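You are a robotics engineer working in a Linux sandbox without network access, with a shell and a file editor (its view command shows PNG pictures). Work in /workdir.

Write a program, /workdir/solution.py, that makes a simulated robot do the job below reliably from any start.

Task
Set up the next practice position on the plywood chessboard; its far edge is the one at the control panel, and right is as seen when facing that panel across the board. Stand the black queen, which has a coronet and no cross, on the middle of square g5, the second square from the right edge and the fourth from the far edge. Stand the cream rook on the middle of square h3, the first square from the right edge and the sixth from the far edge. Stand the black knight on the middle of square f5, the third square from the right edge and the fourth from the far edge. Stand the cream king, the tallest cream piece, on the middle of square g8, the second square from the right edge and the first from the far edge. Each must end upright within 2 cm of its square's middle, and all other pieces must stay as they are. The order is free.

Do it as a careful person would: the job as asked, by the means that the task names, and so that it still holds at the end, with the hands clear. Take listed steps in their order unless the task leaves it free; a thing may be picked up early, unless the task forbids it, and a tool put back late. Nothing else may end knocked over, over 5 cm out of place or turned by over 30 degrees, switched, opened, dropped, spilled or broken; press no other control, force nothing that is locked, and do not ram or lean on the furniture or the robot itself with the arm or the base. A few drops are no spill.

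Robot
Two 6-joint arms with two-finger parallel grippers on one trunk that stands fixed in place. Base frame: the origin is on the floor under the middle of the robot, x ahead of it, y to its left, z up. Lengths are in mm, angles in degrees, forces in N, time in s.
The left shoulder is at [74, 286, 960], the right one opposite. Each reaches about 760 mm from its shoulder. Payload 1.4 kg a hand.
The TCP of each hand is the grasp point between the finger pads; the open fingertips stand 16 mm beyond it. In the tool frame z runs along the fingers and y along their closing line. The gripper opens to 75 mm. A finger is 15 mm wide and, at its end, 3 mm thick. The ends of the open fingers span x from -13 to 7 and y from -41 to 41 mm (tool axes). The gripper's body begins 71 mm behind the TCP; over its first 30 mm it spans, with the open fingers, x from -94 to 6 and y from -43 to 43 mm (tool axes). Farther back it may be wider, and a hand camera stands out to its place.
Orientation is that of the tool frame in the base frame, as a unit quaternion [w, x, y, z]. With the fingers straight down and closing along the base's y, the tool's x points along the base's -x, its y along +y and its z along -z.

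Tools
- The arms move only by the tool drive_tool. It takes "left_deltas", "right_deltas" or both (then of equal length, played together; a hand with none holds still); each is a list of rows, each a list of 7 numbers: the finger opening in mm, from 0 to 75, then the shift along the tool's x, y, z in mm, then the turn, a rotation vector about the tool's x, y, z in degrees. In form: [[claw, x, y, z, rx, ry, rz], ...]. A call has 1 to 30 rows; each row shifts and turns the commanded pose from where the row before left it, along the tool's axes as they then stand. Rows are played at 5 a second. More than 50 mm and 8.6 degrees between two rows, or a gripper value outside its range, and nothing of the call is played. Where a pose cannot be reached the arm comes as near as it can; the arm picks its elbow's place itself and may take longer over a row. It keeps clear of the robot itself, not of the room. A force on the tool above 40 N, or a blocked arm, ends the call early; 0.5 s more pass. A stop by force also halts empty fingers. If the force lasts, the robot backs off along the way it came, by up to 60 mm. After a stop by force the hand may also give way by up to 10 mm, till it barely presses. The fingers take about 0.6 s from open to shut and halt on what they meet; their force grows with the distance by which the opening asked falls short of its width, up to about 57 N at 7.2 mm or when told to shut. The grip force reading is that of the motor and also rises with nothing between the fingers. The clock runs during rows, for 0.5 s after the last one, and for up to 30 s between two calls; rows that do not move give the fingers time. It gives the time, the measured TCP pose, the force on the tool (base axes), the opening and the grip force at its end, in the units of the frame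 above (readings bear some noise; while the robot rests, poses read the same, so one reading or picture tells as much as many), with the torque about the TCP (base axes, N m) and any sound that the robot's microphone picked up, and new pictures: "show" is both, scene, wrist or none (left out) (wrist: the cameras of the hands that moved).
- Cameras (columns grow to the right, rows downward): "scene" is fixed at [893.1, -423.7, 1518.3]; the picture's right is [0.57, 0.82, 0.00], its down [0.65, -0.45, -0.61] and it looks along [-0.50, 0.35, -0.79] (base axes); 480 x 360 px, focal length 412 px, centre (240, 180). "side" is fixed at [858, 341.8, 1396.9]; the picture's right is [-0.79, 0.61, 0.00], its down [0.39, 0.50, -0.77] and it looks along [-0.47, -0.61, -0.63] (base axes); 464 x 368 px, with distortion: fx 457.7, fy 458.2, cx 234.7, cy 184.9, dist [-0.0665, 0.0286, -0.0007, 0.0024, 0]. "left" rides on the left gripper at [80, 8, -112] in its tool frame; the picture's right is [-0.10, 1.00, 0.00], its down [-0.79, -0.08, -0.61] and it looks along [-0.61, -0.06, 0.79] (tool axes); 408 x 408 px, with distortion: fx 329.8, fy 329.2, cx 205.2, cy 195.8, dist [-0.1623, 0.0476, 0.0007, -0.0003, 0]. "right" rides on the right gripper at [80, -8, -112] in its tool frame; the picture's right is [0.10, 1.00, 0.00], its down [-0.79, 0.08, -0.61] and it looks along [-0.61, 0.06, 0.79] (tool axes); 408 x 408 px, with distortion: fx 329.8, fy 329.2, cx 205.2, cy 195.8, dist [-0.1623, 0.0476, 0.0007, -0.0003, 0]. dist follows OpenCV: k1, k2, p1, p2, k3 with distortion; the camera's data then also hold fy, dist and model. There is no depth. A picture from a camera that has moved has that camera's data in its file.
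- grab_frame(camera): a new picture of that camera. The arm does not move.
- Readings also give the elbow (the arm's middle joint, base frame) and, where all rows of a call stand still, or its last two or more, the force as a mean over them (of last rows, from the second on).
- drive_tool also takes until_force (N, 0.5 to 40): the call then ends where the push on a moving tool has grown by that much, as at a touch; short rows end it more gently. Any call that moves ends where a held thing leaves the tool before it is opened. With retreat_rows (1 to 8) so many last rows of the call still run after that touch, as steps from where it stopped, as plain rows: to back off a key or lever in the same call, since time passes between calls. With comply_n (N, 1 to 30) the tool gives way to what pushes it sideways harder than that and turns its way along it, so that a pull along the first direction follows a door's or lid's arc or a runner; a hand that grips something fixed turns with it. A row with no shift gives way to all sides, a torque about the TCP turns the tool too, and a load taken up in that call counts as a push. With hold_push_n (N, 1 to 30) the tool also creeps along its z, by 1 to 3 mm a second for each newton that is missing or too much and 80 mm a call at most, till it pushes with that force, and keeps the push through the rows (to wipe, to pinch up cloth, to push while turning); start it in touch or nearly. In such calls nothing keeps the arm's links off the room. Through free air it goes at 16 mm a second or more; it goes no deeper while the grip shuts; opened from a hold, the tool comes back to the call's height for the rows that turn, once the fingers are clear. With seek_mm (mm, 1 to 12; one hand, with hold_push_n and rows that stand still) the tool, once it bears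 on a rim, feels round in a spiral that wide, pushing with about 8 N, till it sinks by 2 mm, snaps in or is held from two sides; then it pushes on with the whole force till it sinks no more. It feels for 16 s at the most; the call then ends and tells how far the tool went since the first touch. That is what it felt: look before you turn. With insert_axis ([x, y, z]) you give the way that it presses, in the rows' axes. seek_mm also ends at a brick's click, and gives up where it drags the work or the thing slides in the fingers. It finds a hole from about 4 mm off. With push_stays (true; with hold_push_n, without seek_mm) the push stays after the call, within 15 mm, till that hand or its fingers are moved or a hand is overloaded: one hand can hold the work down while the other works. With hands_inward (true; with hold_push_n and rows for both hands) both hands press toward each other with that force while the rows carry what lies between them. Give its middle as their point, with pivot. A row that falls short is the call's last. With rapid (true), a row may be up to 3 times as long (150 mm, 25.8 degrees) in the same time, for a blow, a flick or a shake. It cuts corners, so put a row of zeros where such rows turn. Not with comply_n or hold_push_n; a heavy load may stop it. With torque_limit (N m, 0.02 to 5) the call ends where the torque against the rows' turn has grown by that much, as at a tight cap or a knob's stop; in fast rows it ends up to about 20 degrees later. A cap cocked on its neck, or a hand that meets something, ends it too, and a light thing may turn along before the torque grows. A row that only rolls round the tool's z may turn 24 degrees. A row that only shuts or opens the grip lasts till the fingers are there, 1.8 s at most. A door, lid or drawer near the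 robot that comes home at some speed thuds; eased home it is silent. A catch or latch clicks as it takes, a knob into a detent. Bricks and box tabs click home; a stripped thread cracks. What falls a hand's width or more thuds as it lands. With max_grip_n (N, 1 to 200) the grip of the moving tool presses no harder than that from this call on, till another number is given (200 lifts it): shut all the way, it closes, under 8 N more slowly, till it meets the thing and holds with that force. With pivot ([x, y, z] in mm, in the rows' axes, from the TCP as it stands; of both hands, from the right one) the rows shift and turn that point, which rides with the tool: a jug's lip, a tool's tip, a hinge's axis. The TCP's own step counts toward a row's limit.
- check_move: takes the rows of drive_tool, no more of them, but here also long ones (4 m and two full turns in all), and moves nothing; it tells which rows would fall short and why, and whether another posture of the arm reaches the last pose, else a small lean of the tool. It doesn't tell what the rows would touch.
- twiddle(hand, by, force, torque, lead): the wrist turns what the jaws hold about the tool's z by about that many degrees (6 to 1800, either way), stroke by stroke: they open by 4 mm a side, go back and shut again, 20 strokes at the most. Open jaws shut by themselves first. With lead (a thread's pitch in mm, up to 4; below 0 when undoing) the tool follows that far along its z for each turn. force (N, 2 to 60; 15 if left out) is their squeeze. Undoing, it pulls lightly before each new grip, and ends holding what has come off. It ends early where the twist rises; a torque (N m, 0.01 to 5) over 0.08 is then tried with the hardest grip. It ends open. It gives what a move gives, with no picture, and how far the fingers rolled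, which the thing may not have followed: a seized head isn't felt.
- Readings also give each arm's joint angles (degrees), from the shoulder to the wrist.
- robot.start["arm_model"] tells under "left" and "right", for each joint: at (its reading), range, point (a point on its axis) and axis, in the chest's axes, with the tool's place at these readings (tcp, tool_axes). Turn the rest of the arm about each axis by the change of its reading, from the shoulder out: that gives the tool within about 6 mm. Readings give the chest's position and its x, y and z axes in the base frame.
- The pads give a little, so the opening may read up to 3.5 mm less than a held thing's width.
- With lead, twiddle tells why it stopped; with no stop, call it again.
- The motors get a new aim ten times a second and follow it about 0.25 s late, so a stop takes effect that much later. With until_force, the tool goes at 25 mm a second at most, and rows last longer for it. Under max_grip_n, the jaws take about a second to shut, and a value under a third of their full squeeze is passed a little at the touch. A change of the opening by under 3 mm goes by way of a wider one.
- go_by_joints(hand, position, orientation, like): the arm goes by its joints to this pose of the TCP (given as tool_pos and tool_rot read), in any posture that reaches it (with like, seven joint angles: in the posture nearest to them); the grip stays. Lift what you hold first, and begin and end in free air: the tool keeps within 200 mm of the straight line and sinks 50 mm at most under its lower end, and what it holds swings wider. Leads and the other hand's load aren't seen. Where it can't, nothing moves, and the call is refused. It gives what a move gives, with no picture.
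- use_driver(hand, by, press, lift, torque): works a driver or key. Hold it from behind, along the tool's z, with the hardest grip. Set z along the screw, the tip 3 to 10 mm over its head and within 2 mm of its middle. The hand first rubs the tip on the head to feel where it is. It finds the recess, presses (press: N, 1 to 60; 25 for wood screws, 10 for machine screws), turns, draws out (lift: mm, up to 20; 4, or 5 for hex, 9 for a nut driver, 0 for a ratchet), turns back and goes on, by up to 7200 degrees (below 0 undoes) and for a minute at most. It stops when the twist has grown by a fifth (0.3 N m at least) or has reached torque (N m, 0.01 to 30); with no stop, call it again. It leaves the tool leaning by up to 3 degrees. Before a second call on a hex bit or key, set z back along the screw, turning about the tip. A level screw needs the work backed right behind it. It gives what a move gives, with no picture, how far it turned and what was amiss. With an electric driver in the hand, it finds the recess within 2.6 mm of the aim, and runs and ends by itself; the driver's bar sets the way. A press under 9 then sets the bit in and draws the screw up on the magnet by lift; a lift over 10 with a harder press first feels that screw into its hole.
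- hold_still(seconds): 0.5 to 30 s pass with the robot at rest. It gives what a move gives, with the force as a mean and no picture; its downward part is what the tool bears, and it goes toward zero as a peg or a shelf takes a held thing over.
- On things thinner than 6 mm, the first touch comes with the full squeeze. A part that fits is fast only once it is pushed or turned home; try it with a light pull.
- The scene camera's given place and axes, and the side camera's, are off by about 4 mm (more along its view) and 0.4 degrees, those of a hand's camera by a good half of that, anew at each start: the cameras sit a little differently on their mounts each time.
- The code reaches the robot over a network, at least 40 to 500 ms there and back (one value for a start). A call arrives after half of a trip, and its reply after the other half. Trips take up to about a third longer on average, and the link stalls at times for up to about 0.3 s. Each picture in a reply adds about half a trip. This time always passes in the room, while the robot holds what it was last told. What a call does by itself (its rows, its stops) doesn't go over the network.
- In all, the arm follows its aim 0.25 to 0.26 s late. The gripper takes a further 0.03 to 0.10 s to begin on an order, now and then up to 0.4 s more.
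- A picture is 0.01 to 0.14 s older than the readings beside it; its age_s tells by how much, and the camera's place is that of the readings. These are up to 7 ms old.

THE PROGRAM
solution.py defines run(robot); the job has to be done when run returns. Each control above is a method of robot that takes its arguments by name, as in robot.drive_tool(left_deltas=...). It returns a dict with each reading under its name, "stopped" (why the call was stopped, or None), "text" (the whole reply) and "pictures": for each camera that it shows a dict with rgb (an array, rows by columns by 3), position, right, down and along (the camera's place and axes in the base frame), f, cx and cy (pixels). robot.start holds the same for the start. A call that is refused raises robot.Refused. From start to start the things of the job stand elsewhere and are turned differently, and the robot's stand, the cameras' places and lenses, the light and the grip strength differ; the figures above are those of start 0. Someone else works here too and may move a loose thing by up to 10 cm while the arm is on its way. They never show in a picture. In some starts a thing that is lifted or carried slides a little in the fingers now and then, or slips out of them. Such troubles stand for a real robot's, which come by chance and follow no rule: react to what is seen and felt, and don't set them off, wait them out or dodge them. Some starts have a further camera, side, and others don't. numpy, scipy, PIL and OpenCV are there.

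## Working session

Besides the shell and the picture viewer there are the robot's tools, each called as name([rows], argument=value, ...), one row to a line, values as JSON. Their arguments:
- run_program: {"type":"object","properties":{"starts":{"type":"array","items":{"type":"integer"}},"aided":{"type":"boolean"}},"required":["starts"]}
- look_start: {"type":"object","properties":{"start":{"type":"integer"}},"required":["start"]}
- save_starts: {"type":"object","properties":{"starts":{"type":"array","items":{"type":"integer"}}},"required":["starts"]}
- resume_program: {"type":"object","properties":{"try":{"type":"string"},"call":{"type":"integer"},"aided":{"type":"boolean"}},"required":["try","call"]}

Start 0 reads:
t: 0.0
left_tool_pos: [270.4, 43.1, 1005.7]
left_tool_rot: [0.003, 0.001, 1.0, 0.002]
left_ft_force: [-1.1, 0.2, -0.2]
left_wrist_torque: [0.0, 0.0, -0.01]
left_width: 75.0
left_grip_force: 0.0
left_joint angles: [45.5, 20.4, 0.0, 74.5, 85.0, 90.4, 45.4]
left_elbow: [139.2, 220.0, 1207.2]
right_tool_pos: [297.0, -258.0, 1005.8]
right_tool_rot: [-0.002, 0.001, 1.0, 0.002]
right_ft_force: [0.8, -0.4, 0.4]
right_wrist_torque: [-0.02, 0.0, -0.01]
right_width: 75.0
right_grip_force: 0.1
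right_joint angles: [8.3, 2.9, 0.0, 95.8, 81.4, 89.6, 8.4]
right_elbow: [92.9, -294.8, 1224.0]
chest position: [-0.0, 0.0, 960.0]
chest axes: [[1.0, -0.0004, 0.0], [0.0004, 1.0, 0.0], [0.0, 0.0, 1.0]]
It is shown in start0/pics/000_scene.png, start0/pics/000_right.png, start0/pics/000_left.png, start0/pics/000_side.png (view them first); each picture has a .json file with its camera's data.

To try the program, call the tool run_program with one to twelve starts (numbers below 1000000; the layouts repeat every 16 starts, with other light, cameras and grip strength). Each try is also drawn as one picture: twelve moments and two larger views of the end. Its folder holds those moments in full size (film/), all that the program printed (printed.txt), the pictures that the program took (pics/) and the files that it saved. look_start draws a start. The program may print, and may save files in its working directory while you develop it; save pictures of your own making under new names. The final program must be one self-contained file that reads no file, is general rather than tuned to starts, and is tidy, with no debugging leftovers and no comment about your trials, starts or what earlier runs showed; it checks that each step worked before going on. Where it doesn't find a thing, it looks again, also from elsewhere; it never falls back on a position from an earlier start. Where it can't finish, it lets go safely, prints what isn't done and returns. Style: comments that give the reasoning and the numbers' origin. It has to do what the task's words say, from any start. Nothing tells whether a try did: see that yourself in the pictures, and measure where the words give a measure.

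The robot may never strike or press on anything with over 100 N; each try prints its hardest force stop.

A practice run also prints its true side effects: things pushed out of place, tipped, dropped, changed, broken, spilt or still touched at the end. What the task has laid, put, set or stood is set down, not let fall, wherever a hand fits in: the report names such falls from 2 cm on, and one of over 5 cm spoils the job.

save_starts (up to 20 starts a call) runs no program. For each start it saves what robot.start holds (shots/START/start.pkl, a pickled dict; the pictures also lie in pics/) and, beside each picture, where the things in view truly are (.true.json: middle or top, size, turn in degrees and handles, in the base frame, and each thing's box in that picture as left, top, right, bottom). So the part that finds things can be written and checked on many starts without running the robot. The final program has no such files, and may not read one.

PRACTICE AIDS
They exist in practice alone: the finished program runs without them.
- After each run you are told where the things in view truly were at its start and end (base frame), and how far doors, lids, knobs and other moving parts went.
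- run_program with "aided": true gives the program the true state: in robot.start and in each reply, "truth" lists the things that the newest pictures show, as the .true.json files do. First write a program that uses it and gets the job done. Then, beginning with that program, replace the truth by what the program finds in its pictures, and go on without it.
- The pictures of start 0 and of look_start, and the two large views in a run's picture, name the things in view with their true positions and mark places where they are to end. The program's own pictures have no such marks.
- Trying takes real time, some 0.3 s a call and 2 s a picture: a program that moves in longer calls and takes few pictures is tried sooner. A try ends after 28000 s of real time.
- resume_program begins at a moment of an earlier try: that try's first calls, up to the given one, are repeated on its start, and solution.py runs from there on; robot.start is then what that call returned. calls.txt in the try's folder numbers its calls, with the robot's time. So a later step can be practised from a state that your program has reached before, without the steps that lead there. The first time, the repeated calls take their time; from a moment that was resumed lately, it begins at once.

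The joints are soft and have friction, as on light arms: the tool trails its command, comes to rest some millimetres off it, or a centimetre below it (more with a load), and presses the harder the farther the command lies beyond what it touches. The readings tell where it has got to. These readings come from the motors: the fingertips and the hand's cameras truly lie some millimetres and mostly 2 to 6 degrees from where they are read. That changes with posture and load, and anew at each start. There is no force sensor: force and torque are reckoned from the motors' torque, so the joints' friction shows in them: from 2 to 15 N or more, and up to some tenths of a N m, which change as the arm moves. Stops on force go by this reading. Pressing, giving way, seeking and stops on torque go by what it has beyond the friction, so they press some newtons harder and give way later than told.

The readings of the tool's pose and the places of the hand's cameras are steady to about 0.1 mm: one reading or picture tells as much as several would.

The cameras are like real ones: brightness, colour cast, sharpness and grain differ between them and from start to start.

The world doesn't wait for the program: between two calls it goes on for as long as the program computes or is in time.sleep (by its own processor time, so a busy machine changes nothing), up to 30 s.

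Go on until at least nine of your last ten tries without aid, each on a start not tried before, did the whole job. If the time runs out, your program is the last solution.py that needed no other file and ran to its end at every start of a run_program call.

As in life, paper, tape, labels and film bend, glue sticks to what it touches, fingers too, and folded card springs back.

```bash
cd /workdir; ls -laR . | head -50; cat start0/pics/*.json; nproc; free -g; python3 -V; pip list 2>/dev/null
```

```text
.:
total 16
drwxr-xr-x  4 agent agent 4096 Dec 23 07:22 .
drwxr-xr-x 22 root  root  4096 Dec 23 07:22 ..
drwxr-xr-x  2 agent agent 4096 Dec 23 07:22 pics
drwxr-xr-x  3 agent agent 4096 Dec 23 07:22 start0

./pics:
total 8
drwxr-xr-x 2 agent agent 4096 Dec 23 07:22 .
drwxr-xr-x 4 agent agent 4096 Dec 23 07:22 ..

./start0:
total 12
drwxr-xr-x 3 agent agent 4096 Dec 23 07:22 .
drwxr-xr-x 4 agent agent 4096 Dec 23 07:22 ..
drwxr-xr-x 2 agent agent 4096 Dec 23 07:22 pics

./start0/pics:
total 1008
drwxr-xr-x 2 agent agent   4096 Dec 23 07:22 .
drwxr-xr-x 3 agent agent   4096 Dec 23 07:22 ..
-rw-r--r-- 1 agent agent    275 Jan  1  1970 000_left.json
-rw-r--r-- 1 agent agent 217310 Jan  1  1970 000_left.png
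-rw-r--r-- 1 agent agent    274 Jan  1  1970 000_right.json
-rw-r--r-- 1 agent agent 219027 Jan  1  1970 000_right.png
-rw-r--r-- 1 agent agent    196 Jan  1  1970 000_scene.json
-rw-r--r-- 1 agent agent 275915 Jan  1  1970 000_scene.png
-rw-r--r-- 1 agent agent    275 Jan  1  1970 000_side.json
-rw-r--r-- 1 agent agent 286336 Jan  1  1970 000_side.png
{"position": [189.6, 50.1, 1117.3], "right": [0.0985, 0.9951, 0.0044], "down": [0.7834, -0.0803, 0.6163], "along": [0.6136, -0.0574, -0.7875], "f": 329.8, "cx": 205.2, "cy": 195.8, "fy": 329.2, "dist": [-0.1623, 0.0476, 0.0007, -0.0003, 0], "model": "radial", "age_s": 0.022}{"position": [218.6, -266.3, 1117.2], "right": [-0.0964, 0.9954, 0.0065], "down": [0.789, 0.0723, 0.6101], "along": [0.6067, 0.064, -0.7923], "f": 329.8, "cx": 205.2, "cy": 195.8, "fy": 329.2, "dist": [-0.1623, 0.0476, 0.0007, -0.0003, 0], "model": "radial", "age_s": 0.023}{"position": [893.1, -423.7, 1518.3], "right": [0.5728, 0.8197, 0.0], "down": [0.6474, -0.4524, -0.6134], "along": [-0.5028, 0.3513, -0.7898], "f": 412.1, "cx": 240.0, "cy": 180.0, "age_s": 0.024}{"position": [858.0, 341.8, 1396.9], "right": [-0.7913, 0.6115, 0.0], "down": [0.3882, 0.5024, -0.7726], "along": [-0.4724, -0.6113, -0.6349], "f": 457.7, "cx": 234.7, "cy": 184.9, "fy": 458.2, "dist": [-0.0665, 0.0286, -0.0007, 0.0024, 0], "model": "radial", "age_s": 0.045}2
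               total        used        free      shared  buff/cache   available
Mem:               3           0           3           0           0           3
Swap:              0           0           0
Python 3.13.15
```

View /workdir/start0/pics/000_scene.png

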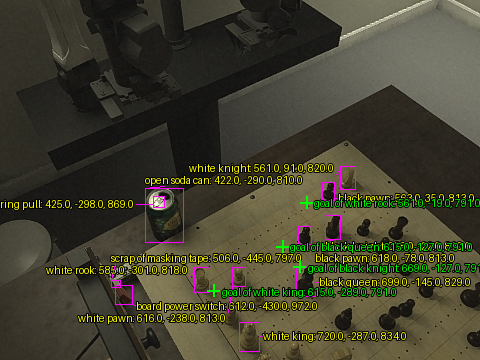

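View /workdir/start0/pics/000_side.png

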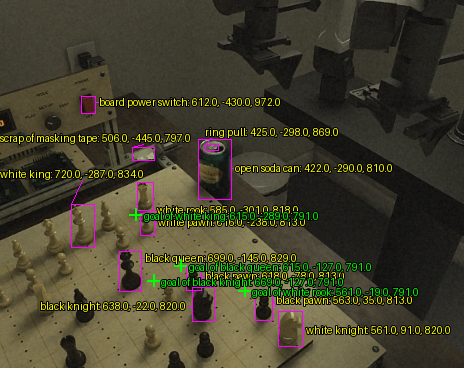

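View /workdir/start0/pics/000_left.png

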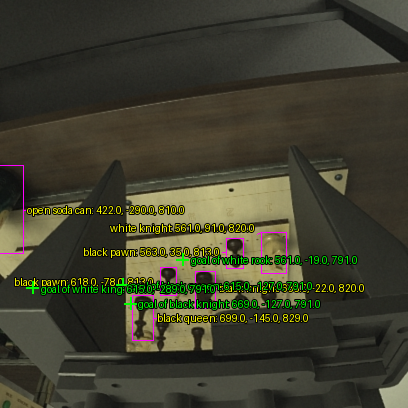

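View /workdir/start0/pics/000_right.png

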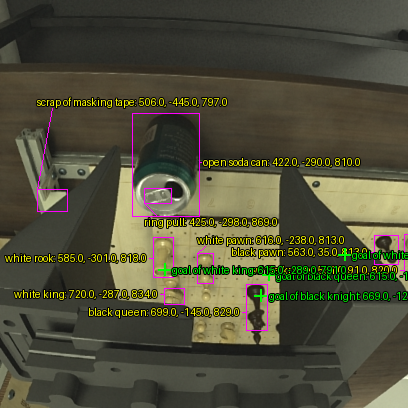

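save_starts(starts=[0,1,2,3,4,5,6,7,8,9,10,11,12,13,14,15])

```text
shots/0: start.pkl, pics/000_scene.true.json, pics/000_right.true.json, pics/000_left.true.json, pics/000_side.true.json
shots/1: start.pkl, pics/000_scene.true.json, pics/000_right.true.json, pics/000_left.true.json, pics/000_side.true.json
shots/2: start.pkl, pics/000_scene.true.json, pics/000_right.true.json, pics/000_left.true.json, pics/000_side.true.json
shots/3: start.pkl, pics/000_scene.true.json, pics/000_right.true.json, pics/000_left.true.json, pics/000_side.true.json
shots/4: start.pkl, pics/000_scene.true.json, pics/000_right.true.json, pics/000_left.true.json, pics/000_side.true.json
shots/5: start.pkl, pics/000_scene.true.json, pics/000_right.true.json, pics/000_left.true.json, pics/000_side.true.json
shots/6: start.pkl, pics/000_scene.true.json, pics/000_right.true.json, pics/000_left.true.json, pics/000_side.true.json
shots/7: start.pkl, pics/000_scene.true.json, pics/000_right.true.json, pics/000_left.true.json, pics/000_side.true.json
shots/8: start.pkl, pics/000_scene.true.json, pics/000_right.true.json, pics/000_left.true.json, pics/000_side.true.json
shots/9: start.pkl, pics/000_scene.true.json, pics/000_right.true.json, pics/000_left.true.json, pics/000_side.true.json
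shots/10: start.pkl, pics/000_scene.true.json, pics/000_right.true.json, pics/000_left.true.json, pics/000_side.true.json
shots/11: start.pkl, pics/000_scene.true.json, pics/000_right.true.json, pics/000_left.true.json, pics/000_side.true.json
shots/12: start.pkl, pics/000_scene.true.json, pics/000_right.true.json, pics/000_left.true.json, pics/000_side.true.json
shots/13: start.pkl, pics/000_scene.true.json, pics/000_right.true.json, pics/000_left.true.json, pics/000_side.true.json
shots/14: start.pkl, pics/000_scene.true.json, pics/000_right.true.json, pics/000_left.true.json, pics/000_side.true.json
shots/15: start.pkl, pics/000_scene.true.json, pics/000_right.true.json, pics/000_left.true.json, pics/000_side.true.json
```

```bash
cd /workdir; python3 -c "
import numpy, scipy, PIL, cv2; print(numpy.__version__, scipy.__version__, PIL.__version__, cv2.__version__)"; python3 -c "import torch" ; python3 -c "import sklearn"; python3 -c "import matplotlib"; python3 -c "import numba"; which gcc g++ cc; ls -R shots | head -40; lscpu | head -30
```

```text
2.3.5 1.16.1 12.3.0 4.12.0
shots:
0
1
10
11
12
13
14
15
2
3
4
5
6
7
8
9

shots/0:
pics
start.pkl

shots/0/pics:
000_left.json
000_left.png
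000_left.true.json
000_right.json
000_right.png
000_right.true.json
000_scene.json
000_scene.png
000_scene.true.json
000_side.json
000_side.png
000_side.true.json

shots/1:
pics
start.pkl
Traceback (most recent call last):
  File "<string>", line 1, in <module>
    import torch
ModuleNotFoundError: No module named 'torch'
Traceback (most recent call last):
  File "<string>", line 1, in <module>
    import sklearn
ModuleNotFoundError: No module named 'sklearn'
Traceback (most recent call last):
  File "<string>", line 1, in <module>
    import matplotlib
ModuleNotFoundError: No module named 'matplotlib'
Traceback (most recent call last):
  File "<string>", line 1, in <module>
    import numba
ModuleNotFoundError: No module named 'numba'
which: no gcc in (/usr/local/sbin:/usr/local/bin:/usr/sbin:/usr/bin:/sbin:/bin)
which: no g++ in (/usr/local/sbin:/usr/local/bin:/usr/sbin:/usr/bin:/sbin:/bin)
which: no cc in (/usr/local/sbin:/usr/local/bin:/usr/sbin:/usr/bin:/sbin:/bin)
bash: lscpu: command not found
```

```bash
cd /workdir; python3 -c "
import pickle, numpy as np, pprint
s=pickle.load(open('shots/0/start.pkl','rb'))
def show(d,ind=0):
    for k,v in d.items():
        if isinstance(v,dict):
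            print(' '*ind+str(k)+':'); show(v,ind+2)
        elif isinstance(v,np.ndarray): print(' '*ind+str(k),v.shape,v.dtype)
        else: print(' '*ind+str(k),v)
show(s)
"; cat shots/0/pics/000_scene.true.json; echo; cat shots/0/pics/000_side.true.json
```

```text
stopped None
text t: 0.0
left_tool_pos: [270.4, 43.1, 1005.7]
left_tool_rot: [0.003, 0.001, 1.0, 0.002]
left_ft_force: [-1.1, 0.2, -0.2]
left_wrist_torque: [0.0, 0.0, -0.01]
left_width: 75.0
left_grip_force: 0.0
left_joint angles: [45.5, 20.4, 0.0, 74.5, 85.0, 90.4, 45.4]
left_elbow: [139.2, 220.0, 1207.2]
right_tool_pos: [297.0, -258.0, 1005.8]
right_tool_rot: [-0.002, 0.001, 1.0, 0.002]
right_ft_force: [0.8, -0.4, 0.4]
right_wrist_torque: [-0.02, 0.0, -0.01]
right_width: 75.0
right_grip_force: 0.1
right_joint angles: [8.3, 2.9, 0.0, 95.8, 81.4, 89.6, 8.4]
right_elbow: [92.9, -294.8, 1224.0]
chest position: [-0.0, 0.0, 960.0]
chest axes: [[1.0, -0.0004, 0.0], [0.0004, 1.0, 0.0], [0.0, 0.0, 1.0]]
t 0.0
left_tool_pos [270.4, 43.1, 1005.7]
left_tool_rot [0.003, 0.001, 1.0, 0.002]
left_ft_force [-1.1, 0.2, -0.2]
left_wrist_torque [0.0, 0.0, -0.01]
left_width 75.0
left_grip_force 0.0
left_joint angles [45.5, 20.4, 0.0, 74.5, 85.0, 90.4, 45.4]
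left_elbow [139.2, 220.0, 1207.2]
right_tool_pos [297.0, -258.0, 1005.8]
right_tool_rot [-0.002, 0.001, 1.0, 0.002]
right_ft_force [0.8, -0.4, 0.4]
right_wrist_torque [-0.02, 0.0, -0.01]
right_width 75.0
right_grip_force 0.1
right_joint angles [8.3, 2.9, 0.0, 95.8, 81.4, 89.6, 8.4]
right_elbow [92.9, -294.8, 1224.0]
chest position [-0.0, 0.0, 960.0]
chest axes [[1.0, -0.0004, 0.0], [0.0004, 1.0, 0.0], [0.0, 0.0, 1.0]]
pictures:
  scene:
    position (3,) float64
    right (3,) float64
    down (3,) float64
    along (3,) float64
    f 412.1
    cx 240.0
    cy 180.0
    age_s 0.024
    rgb (360, 480, 3) uint8
  right:
    position (3,) float64
    right (3,) float64
    down (3,) float64
    along (3,) float64
    f 329.8
    cx 205.2
    cy 195.8
    fy 329.2
    dist (5,) float64
    model radial
    age_s 0.023
    rgb (408, 408, 3) uint8
  left:
    position (3,) float64
    right (3,) float64
    down (3,) float64
    along (3,) float64
    f 329.8
    cx 205.2
    cy 195.8
    fy 329.2
    dist (5,) float64
    model radial
    age_s 0.022
    rgb (408, 408, 3) uint8
  side:
    position (3,) float64
    right (3,) float64
    down (3,) float64
    along (3,) float64
    f 457.7
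    cx 234.7
    cy 184.9
    fy 458.2
    dist (5,) float64
    model radial
    age_s 0.045
    rgb (368, 464, 3) uint8
arm_model:
  left:
    at [45.45, 20.39, 0.0, 74.5, 85.02, 90.37, 45.39]
    range [[-148.0, 173.0], [-88.0, 118.0], [0.0, 0.0], [2.0, 175.0], [-88.0, 88.0], [2.0, 178.0], [-118.0, 118.0]]
    point [[60.0, 300.0, -40.9], [74.0, 285.7, 0.0], [74.0, 285.7, 0.0], [138.5, 220.2, 247.5], [313.4, 42.6, 286.4], [341.2, 14.3, 212.5], [313.7, 42.6, 177.1]]
    axis [[0.0, 0.0, -1.0], [0.7127, 0.7015, 0.0], [0.0, 0.0, 0.0], [0.7127, 0.7015, 0.0], [0.7127, 0.7015, 0.0], [0.7015, -0.7127, 0.0017], [-0.0058, -0.0033, 1.0]]
    slides [False, False, False, False, False, False, False]
    tcp [270.4, 43.1, 45.8]
    tool_axes [[-1.0, 0.0011, -0.0058], [0.0011, 1.0, 0.0033], [0.0058, 0.0033, -1.0]]
  right:
    at [8.32, 2.95, 0.0, 95.76, 81.4, 89.64, 8.38]
    range [[-148.0, 173.0], [-88.0, 118.0], [0.0, 0.0], [2.0, 175.0], [-88.0, 88.0], [2.0, 178.0], [-118.0, 118.0]]
    point [[60.0, -300.0, -40.9], [79.8, -297.1, 0.0], [79.8, -297.1, 0.0], [93.2, -295.1, 263.7], [341.8, -258.8, 285.9], [380.8, -253.1, 211.8], [341.6, -258.6, 176.6]]
    axis [[0.0, 0.0, 1.0], [-0.1447, 0.9895, 0.0], [0.0, 0.0, 0.0], [-0.1447, 0.9895, 0.0], [-0.1447, 0.9895, 0.0], [-0.9895, -0.1447, 0.0019], [-0.0028, 0.006, -1.0]]
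    slides [False, False, False, False, False, False, False]
    tcp [297.2, -257.8, 45.7]
    tool_axes [[-1.0, 0.001, 0.0028], [0.001, 1.0, 0.006], [-0.0028, 0.006, -1.0]]
{"time_s": 0.0, "things": [{"name": "black queen", "centre": [699.0, -145.0, 829.0], "size": [32.0, 32.0, 76.0], "yaw": 60.0, "tilt": 0, "foot_top_z": [791.0, 867.0], "box": [296, 267, 315, 296]}, {"name": "square g five", "top": [615.0, -127.0, 791.0], "size": [46.0, 46.0], "yaw": 180.0}, {"name": "white rook", "centre": [585.0, -301.0, 818.0], "size": [28.0, 28.0, 53.0], "yaw": -38.0, "tilt": 0, "foot_top_z": [791.0, 844.0], "box": [194, 267, 209, 292]}, {"name": "square h three", "top": [561.0, -19.0, 791.0], "size": [46.0, 46.0], "yaw": 180.0}, {"name": "black knight", "centre": [638.0, -22.0, 820.0], "size": [32.0, 29.0, 59.0], "yaw": 132.0, "tilt": 0, "foot_top_z": [791.0, 850.0], "box": [325, 215, 340, 239]}, {"name": "square f five", "top": [669.0, -127.0, 791.0], "size": [46.0, 46.0], "yaw": 180.0}, {"name": "white king", "centre": [720.0, -287.0, 834.0], "size": [33.0, 33.0, 86.0], "yaw": 76.0, "tilt": 0, "foot_top_z": [791.0, 877.0], "box": [239, 322, 259, 351]}, {"name": "square g eight", "top": [615.0, -289.0, 791.0], "size": [46.0, 46.0], "yaw": 180.0}, {"name": "ring pull", "centre": [425.0, -298.0, 869.0], "moves": "turns", "axis": [-0.91, -0.41, 0.0], "pivot": [422.0, -290.0, 869.0], "now": -0.0, "shut_open": [0.0, 80.0], "box": [153, 196, 164, 207]}, {"name": "open soda can", "centre": [422.0, -290.0, 810.0], "size": [66.0, 65.0, 120.0], "yaw": -156.0, "tilt": 0, "foot_top_z": [750.0, 870.0], "box": [145, 188, 183, 242]}, {"name": "scrap of masking tape", "centre": [506.0, -445.0, 797.0], "size": [46.0, 34.0, 8.0], "yaw": 180.0, "tilt": 0, "foot_top_z": [793.0, 802.0], "box": [111,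 280, 120, 287]}, {"name": "white knight", "centre": [561.0, 91.0, 820.0], "size": [32.0, 29.0, 59.0], "yaw": 142.0, "tilt": 0, "foot_top_z": [791.0, 850.0], "box": [340, 166, 355, 189]}, {"name": "black pawn", "centre": [563.0, 35.0, 813.0], "size": [25.0, 25.0, 44.0], "yaw": -130.0, "tilt": 0, "foot_top_z": [791.0, 835.0], "box": [322, 182, 334, 200]}, {"name": "board power switch", "centre": [612.0, -430.0, 972.0], "moves": "turns", "axis": [1.0, 0.0, 0.0], "pivot": [612.0, -433.0, 972.0], "now": 11.0, "shut_open": [-11.0, 11.0], "box": [115, 285, 132, 304]}, {"name": "white pawn", "centre": [616.0, -238.0, 813.0], "size": [25.0, 25.0, 44.0], "yaw": -50.0, "tilt": 0, "foot_top_z": [791.0, 835.0], "box": [232, 267, 245, 286]}, {"name": "black pawn", "centre": [618.0, -78.0, 813.0], "size": [25.0, 25.0, 44.0], "yaw": 180.0, "tilt": 0, "foot_top_z": [791.0, 835.0], "box": [298, 226, 311, 244]}]}
{"time_s": 0.0, "things": [{"name": "black queen", "centre": [699.0, -145.0, 829.0], "size": [32.0, 32.0, 76.0], "yaw": 60.0, "tilt": 0, "foot_top_z": [791.0, 867.0], "box": [119, 251, 141, 291]}, {"name": "square g five", "top": [615.0, -127.0, 791.0], "size": [46.0, 46.0], "yaw": 180.0}, {"name": "white rook", "centre": [585.0, -301.0, 818.0], "size": [28.0, 28.0, 53.0], "yaw": -38.0, "tilt": 0, "foot_top_z": [791.0, 844.0], "box": [137, 182, 153, 210]}, {"name": "square h three", "top": [561.0, -19.0, 791.0], "size": [46.0, 46.0], "yaw": 180.0}, {"name": "black knight", "centre": [638.0, -22.0, 820.0], "size": [32.0, 29.0, 59.0], "yaw": 132.0, "tilt": 0, "foot_top_z": [791.0, 850.0], "box": [192, 287, 214, 321]}, {"name": "square f five", "top": [669.0, -127.0, 791.0], "size": [46.0, 46.0], "yaw": 180.0}, {"name": "white king", "centre": [720.0, -287.0, 834.0], "size": [33.0,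 33.0, 86.0], "yaw": 76.0, "tilt": 0, "foot_top_z": [791.0, 877.0], "box": [71, 204, 94, 247]}, {"name": "square g eight", "top": [615.0, -289.0, 791.0], "size": [46.0, 46.0], "yaw": 180.0}, {"name": "ring pull", "centre": [425.0, -298.0, 869.0], "moves": "turns", "axis": [-0.91, -0.41, 0.0], "pivot": [422.0, -290.0, 869.0], "now": -0.0, "shut_open": [0.0, 80.0], "box": [205, 144, 218, 150]}, {"name": "open soda can", "centre": [422.0, -290.0, 810.0], "size": [66.0, 65.0, 120.0], "yaw": -156.0, "tilt": 0, "foot_top_z": [750.0, 870.0], "box": [198, 139, 231, 199]}, {"name": "scrap of masking tape", "centre": [506.0, -445.0, 797.0], "size": [46.0, 34.0, 8.0], "yaw": 180.0, "tilt": 0, "foot_top_z": [793.0, 802.0], "box": [132, 147, 154, 160]}, {"name": "white knight", "centre": [561.0, 91.0, 820.0], "size": [32.0, 29.0, 59.0], "yaw": 142.0, "tilt": 0, "foot_top_z": [791.0, 850.0], "box": [278, 311, 302, 346]}, {"name": "black pawn", "centre": [563.0, 35.0, 813.0], "size": [25.0, 25.0, 44.0], "yaw": -130.0, "tilt": 0, "foot_top_z": [791.0, 835.0], "box": [255, 295, 272, 320]}, {"name": "board power switch", "centre": [612.0, -430.0, 972.0], "moves": "turns", "axis": [1.0, 0.0, 0.0], "pivot": [612.0, -433.0, 972.0], "now": 11.0, "shut_open": [-11.0, 11.0], "box": [81, 96, 95, 113]}, {"name": "white pawn", "centre": [616.0, -238.0, 813.0], "size": [25.0, 25.0, 44.0], "yaw": -50.0, "tilt": 0, "foot_top_z": [791.0, 835.0], "box": [140, 213, 154, 235]}, {"name": "black pawn", "centre": [618.0, -78.0, 813.0], "size": [25.0, 25.0, 44.0], "yaw": 180.0, "tilt": 0, "foot_top_z": [791.0, 835.0], "box": [186, 266, 201, 290]}]}
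```

```bash
cd /workdir; mkdir -p v dev; cat > dev/mont.py <<'E'
import pickle, numpy as np, cv2, sys
def load(i): return pickle.load(open(f'/workdir/shots/{i}/start.pkl','rb'))
def gam(im,g=0.6): return (255*(im/255.)**g).astype(np.uint8)
if __name__=='__main__':
    for cam in ['scene','side','left','right']:
        ims=[]
        for i in range(16):
            s=load(i)
            if cam in s['pictures']:
                im=gam(s['pictures'][cam]['rgb'],0.7)[:,:,::-1].copy()
            else: im=np.zeros((360,480,3),np.uint8)
            print(cam,i,im.shape)
            c=np.zeros((410,480,3),np.uint8); h,w=im.shape[:2]; c[:min(h,410),:min(w,480)]=im[:410,:480]
            cv2.putText(c,str(i),(5,20),0,0.7,(0,255,255),2)
            ims.append(c)
        m=np.vstack([np.hstack(ims[r*4:r*4+4]) for r in range(4)])
        cv2.imwrite(f'/workdir/v/m_{cam}.png',m)
E
python3 dev/mont.py | awk '{print $1,$3,$4}' | sort | uniq -c
python3 - <<'E'
import json,glob,pickle
for i in range(16):
    T={}
    for f in glob.glob(f'/workdir/shots/{i}/pics/*.true.json'):
        for t in json.load(open(f))['things']:
            T[(t['name'],tuple(t.get('centre',t.get('top'))))]=t
    s=pickle.load(open(f'/workdir/shots/{i}/start.pkl','rb'))
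    print('==',i,s['left_tool_pos'],s['right_tool_pos'],s['chest position'],list(s['pictures']), s['pictures']['scene']['position'])
    print('  ','; '.join(f"{k[0]} {[int(x) for x in k[1]]} y{t.get('yaw')}" for k,t in sorted(T.items())))
E
```

```text
     16 left (408, 408,
     16 right (408, 408,
     16 scene (360, 480,
     16 side (368, 464,
== 0 [270.4, 43.1, 1005.7] [297.0, -258.0, 1005.8] [-0.0, 0.0, 960.0] ['scene', 'right', 'left', 'side'] [ 893.1 -423.7 1518.3]
   black knight [638, -22, 820] y132.0; black pawn [563, 35, 813] y-130.0; black pawn [618, -78, 813] y180.0; black queen [699, -145, 829] y60.0; board power switch [612, -430, 972] yNone; open soda can [422, -290, 810] y-156.0; ring pull [425, -298, 869] yNone; scrap of masking tape [506, -445, 797] y180.0; square f five [669, -127, 791] y180.0; square g eight [615, -289, 791] y180.0; square g five [615, -127, 791] y180.0; square h three [561, -19, 791] y180.0; white king [720, -287, 834] y76.0; white knight [561, 91, 820] y142.0; white pawn [616, -238, 813] y-50.0; white rook [585, -301, 818] y-38.0
== 1 [269.1, 48.5, 1006.6] [345.9, -231.4, 1005.9] [0.0, 0.1, 959.9] ['scene', 'right', 'left', 'side'] [ 931.4 -446.7 1481.5]
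   black knight [624, -5, 820] y-177.0; black pawn [563, 35, 813] y-130.0; black pawn [618, -78, 813] y180.0; black queen [726, -109, 829] y-3.0; board power switch [612, -430, 972] yNone; open soda can [422, -290, 810] y-156.0; ring pull [425, -298, 869] yNone; scrap of masking tape [506, -445, 797] y180.0; square f five [669, -127, 791] y180.0; square g eight [615, -289, 791] y180.0; square g five [615, -127, 791] y180.0; square h three [561, -19, 791] y180.0; white king [721, -293, 834] y-172.0; white knight [561, 91, 820] y142.0; white pawn [616, -238, 813] y-50.0; white rook [550, -258, 818] y-41.0
== 2 [272.9, 24.5, 1007.0] [301.2, -253.5, 1033.7] [0.0, -0.0, 960.2] ['scene', 'right', 'left', 'side'] [ 885.4  106.5 1541.1]
   black knight [623, -43, 820] y134.0; black pawn [563, -15, 813] y-130.0; black pawn [618, -128, 813] y180.0; black queen [720, -172, 829] y171.0; board power switch [612, -480, 972] yNone; open soda can [422, -340, 810] y-156.0; ring pull [425, -348, 869] yNone; scrap of masking tape [506, -495, 797] y180.0; square f five [669, -177, 791] y180.0; square g eight [615, -339, 791] y180.0; square g five [615, -177, 791] y180.0; square h three [561, -69, 791] y180.0; white king [720, -318, 834] y-93.0; white knight [561, 41, 820] y142.0; white pawn [616, -288, 813] y-50.0; white rook [560, -330, 818] y-68.0
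== 3 [270.9, 18.8, 1007.6] [321.8, -228.8, 1006.3] [0.1, -0.0, 960.1] ['scene', 'right', 'left', 'side'] [ 977.8  142.7 1436.1]
   black knight [638, -15, 820] y58.0; black pawn [563, 35, 813] y-130.0; black pawn [618, -78, 813] y180.0; black queen [700, -158, 829] y74.0; board power switch [612, -430, 972] yNone; open soda can [422, -290, 810] y-156.0; ring pull [425, -298, 869] yNone; scrap of masking tape [506, -445, 797] y180.0; square f five [669, -127, 791] y180.0; square g eight [615, -289, 791] y180.0; square g five [615, -127, 791] y180.0; square h three [561, -19, 791] y180.0; white king [721, -293, 834] y-172.0; white knight [561, 91, 820] y142.0; white pawn [616, -238, 813] y-50.0; white rook [588, -295, 818] y111.0
== 4 [305.5, 302.0, 1004.9] [313.1, -235.5, 1005.9] [0.2, -0.0, 959.9] ['scene', 'right', 'left', 'side'] [ 923.3 -342.  1634.6]
   black knight [622, -35, 820] y73.0; black pawn [563, -15, 813] y-130.0; black pawn [618, -128, 813] y180.0; black queen [695, -207, 829] y-5.0; board power switch [612, -480, 972] yNone; open soda can [422, -340, 810] y-156.0; ring pull [425, -348, 869] yNone; scrap of masking tape [506, -495, 797] y180.0; square f five [669, -177, 791] y180.0; square g eight [615, -339, 791] y180.0; square g five [615, -177, 791] y180.0; square h three [561, -69, 791] y180.0; white king [721, -343, 834] y-172.0; white pawn [616, -288, 813] y-50.0; white pawn [670, -283, 813] y-170.0; white rook [569, -351, 818] y138.0
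== 5 [270.8, 23.2, 1007.6] [296.2, -258.8, 1005.7] [-0.1, 0.0, 960.0] ['scene', 'right', 'left', 'side'] [ 905.8 -606.6 1372.5]
   black knight [617, -6, 820] y-101.0; black pawn [563, 35, 813] y-130.0; black pawn [618, -78, 813] y180.0; black queen [732, -159, 829] y129.0; board power switch [612, -430, 972] yNone; open soda can [422, -290, 810] y-156.0; ring pull [425, -298, 869] yNone; scrap of masking tape [506, -445, 797] y180.0; square f five [669, -127, 791] y180.0; square g eight [615, -289, 791] y180.0; square g five [615, -127, 791] y180.0; square h three [561, -19, 791] y180.0; white king [720, -260, 834] y86.0; white knight [561, 91, 820] y142.0; white pawn [616, -238, 813] y-50.0; white rook [567, -300, 818] y178.0
== 6 [271.4, 14.1, 1006.5] [328.4, -314.2, 1030.9] [0.0, -0.2, 960.0] ['scene', 'right', 'left', 'side'] [ 950.4  127.1 1490.3]
   black knight [620, -77, 820] y-104.0; black pawn [563, -15, 813] y-130.0; black queen [729, -161, 829] y143.0; board power switch [612, -480, 972] yNone; mode dial [686, -474, 964] yNone; open soda can [422, -340, 810] y-156.0; ring pull [425, -348, 869] yNone; scrap of masking tape [506, -495, 797] y180.0; square f five [669, -177, 791] y180.0; square g eight [615, -339, 791] y180.0; square g five [615, -177, 791] y180.0; square h three [561, -69, 791] y180.0; white king [721, -343, 834] y-172.0; white knight [561, 41, 820] y142.0; white pawn [616, -288, 813] y-50.0; white rook [578, -349, 818] y-8.0
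== 7 [272.9, 21.8, 1007.3] [315.9, -235.3, 1006.0] [0.0, -0.1, 959.9] ['scene', 'right', 'left', 'side'] [ 705.4 -666.8 1481.5]
   black knight [609, -84, 820] y-83.0; black pawn [563, -15, 813] y-130.0; black pawn [618, -128, 813] y180.0; black queen [708, -208, 829] y114.0; board power switch [612, -480, 972] yNone; open soda can [422, -340, 810] y-156.0; ring pull [425, -348, 869] yNone; scrap of masking tape [506, -495, 797] y180.0; square f five [669, -177, 791] y180.0; square g eight [615, -339, 791] y180.0; square g five [615, -177, 791] y180.0; square h three [561, -69, 791] y180.0; white king [721, -343, 834] y-172.0; white knight [561, 41, 820] y142.0; white pawn [616, -288, 813] y-50.0; white rook [567, -325, 818] y-19.0
== 8 [269.4, 49.0, 1006.8] [323.0, -227.3, 1006.2] [-0.0, -0.0, 960.1] ['scene', 'right', 'left', 'side'] [1107.7  -39.9 1417.6]
   black knight [624, -39, 820] y-93.0; black pawn [563, -15, 813] y-130.0; black pawn [618, -128, 813] y180.0; black queen [728, -160, 829] y-147.0; board power switch [612, -480, 972] yNone; open soda can [422, -340, 810] y-156.0; ring pull [425, -348, 869] yNone; scrap of masking tape [506, -495, 797] y180.0; square f five [669, -177, 791] y180.0; square g eight [615, -339, 791] y180.0; square g five [615, -177, 791] y180.0; square h three [561, -69, 791] y180.0; white king [726, -338, 834] y90.0; white knight [561, 41, 820] y142.0; white pawn [616, -288, 813] y-50.0; white rook [563, -327, 818] y-139.0
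== 9 [271.2, 37.4, 1006.8] [302.4, -253.3, 1005.9] [-0.1, 0.0, 960.0] ['scene', 'right', 'left', 'side'] [1098.3   77.4 1357.9]
   black knight [614, -3, 820] y-2.0; black pawn [563, 35, 813] y-130.0; black pawn [618, -78, 813] y180.0; black queen [724, -119, 829] y-103.0; board power switch [612, -430, 972] yNone; open soda can [422, -290, 810] y-156.0; ring pull [425, -298, 869] yNone; scrap of masking tape [506, -445, 797] y180.0; square f five [669, -127, 791] y180.0; square g eight [615, -289, 791] y180.0; square g five [615, -127, 791] y180.0; square h three [561, -19, 791] y180.0; white king [721, -293, 834] y-172.0; white knight [561, 91, 820] y142.0; white pawn [616, -238, 813] y-50.0; white rook [591, -302, 818] y71.0
== 10 [270.1, 31.9, 1007.6] [311.4, -242.3, 1006.0] [-0.1, 0.0, 960.0] ['scene', 'right', 'left', 'side'] [1176.5 -191.7 1326.3]
   black knight [632, -74, 820] y104.0; black pawn [563, -15, 813] y-130.0; black pawn [618, -128, 813] y180.0; black queen [731, -156, 829] y-55.0; board power switch [612, -480, 972] yNone; open soda can [422, -340, 810] y-156.0; ring pull [425, -348, 869] yNone; scrap of masking tape [506, -495, 797] y180.0; square f five [669, -177, 791] y180.0; square g eight [615, -339, 791] y180.0; square g five [615, -177, 791] y180.0; square h three [561, -69, 791] y180.0; white king [721, -343, 834] y-172.0; white knight [561, 41, 820] y142.0; white pawn [616, -288, 813] y-50.0; white rook [578, -338, 818] y-162.0
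== 11 [271.3, 38.3, 1006.9] [302.6, -252.3, 1006.0] [0.1, 0.1, 959.9] ['scene', 'right', 'left', 'side'] [ 998.1 -696.2 1802.7]
   black knight [623, -65, 820] y-179.0; black pawn [563, -15, 813] y-130.0; black pawn [618, -128, 813] y180.0; black queen [728, -176, 829] y136.0; board power switch [612, -480, 972] yNone; open soda can [422, -340, 810] y-156.0; ring pull [425, -348, 869] yNone; scrap of masking tape [506, -495, 797] y180.0; square f five [669, -177, 791] y180.0; square g eight [615, -339, 791] y180.0; square g five [615, -177, 791] y180.0; square h three [561, -69, 791] y180.0; white king [721, -343, 834] y-172.0; white knight [561, 41, 820] y142.0; white pawn [616, -288, 813] y-50.0; white rook [587, -352, 818] y-102.0
== 12 [268.9, 34.8, 1008.1] [299.0, -256.0, 1005.8] [0.1, -0.0, 960.0] ['scene', 'right', 'left', 'side'] [ 804.1 -502.8 1560.7]
   black knight [617, -52, 820] y125.0; black pawn [563, -15, 813] y-130.0; black pawn [618, -128, 813] y180.0; black queen [713, -165, 829] y-90.0; board power switch [612, -480, 972] yNone; open soda can [422, -340, 810] y-156.0; ring pull [425, -348, 869] yNone; scrap of masking tape [506, -495, 797] y180.0; square f five [669, -177, 791] y180.0; square g eight [615, -339, 791] y180.0; square g five [615, -177, 791] y180.0; square h three [561, -69, 791] y180.0; white king [721, -343, 834] y-172.0; white knight [561, 41, 820] y142.0; white pawn [616, -288, 813] y-50.0; white rook [561, -334, 818] y97.0
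== 13 [306.7, 299.9, 1005.1] [311.8, -239.9, 1005.8] [0.1, -0.1, 959.9] ['scene', 'right', 'left', 'side'] [ 879.7 -380.9 1632.3]
   black knight [615, -78, 820] y36.0; black pawn [563, -15, 813] y-130.0; black pawn [618, -128, 813] y180.0; black queen [716, -208, 829] y87.0; board power switch [612, -480, 972] yNone; open soda can [422, -340, 810] y-156.0; ring pull [425, -348, 869] yNone; scrap of masking tape [506, -495, 797] y180.0; square f five [669, -177, 791] y180.0; square g eight [615, -339, 791] y180.0; square g five [615, -177, 791] y180.0; square h three [561, -69, 791] y180.0; white king [721, -343, 834] y-172.0; white knight [561, 41, 820] y142.0; white pawn [616, -288, 813] y-50.0; white rook [564, -307, 818] y-135.0
== 14 [272.3, 8.5, 1007.5] [282.2, -275.0, 1034.1] [-0.2, 0.0, 959.9] ['scene', 'right', 'left', 'side'] [ 788.  -531.7 1546.6]
   black knight [628, -52, 820] y174.0; black pawn [563, -15, 813] y-130.0; black pawn [618, -128, 813] y-180.0; black queen [711, -176, 829] y134.0; board power switch [612, -480, 972] yNone; open soda can [422, -340, 810] y-156.0; ring pull [425, -348, 869] yNone; scrap of masking tape [506, -494, 797] y-180.0; square f five [669, -177, 791] y-180.0; square g eight [615, -339, 791] y-180.0; square g five [615, -177, 791] y-180.0; square h three [561, -69, 791] y-180.0; white king [721, -343, 834] y-172.0; white knight [561, 41, 820] y142.0; white pawn [616, -288, 813] y-50.0; white rook [569, -308, 818] y167.0
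== 15 [271.9, 16.8, 1007.1] [301.0, -290.5, 1005.8] [0.0, -0.1, 959.9] ['scene', 'right', 'left', 'side'] [1044.1  -19.9 1460.1]
   black knight [634, -73, 820] y-166.0; black pawn [563, -15, 813] y-130.0; black pawn [618, -128, 813] y180.0; black queen [725, -179, 829] y55.0; board power switch [612, -480, 972] yNone; open soda can [422, -340, 810] y-156.0; ring pull [425, -348, 869] yNone; scrap of masking tape [506, -495, 797] y180.0; square f five [669, -177, 791] y180.0; square g eight [615, -339, 791] y180.0; square g five [615, -177, 791] y180.0; square h three [561, -69, 791] y180.0; white king [722, -321, 834] y-87.0; white knight [561, 41, 820] y142.0; white pawn [616, -288, 813] y-50.0; white rook [582, -351, 818] y-52.0
```

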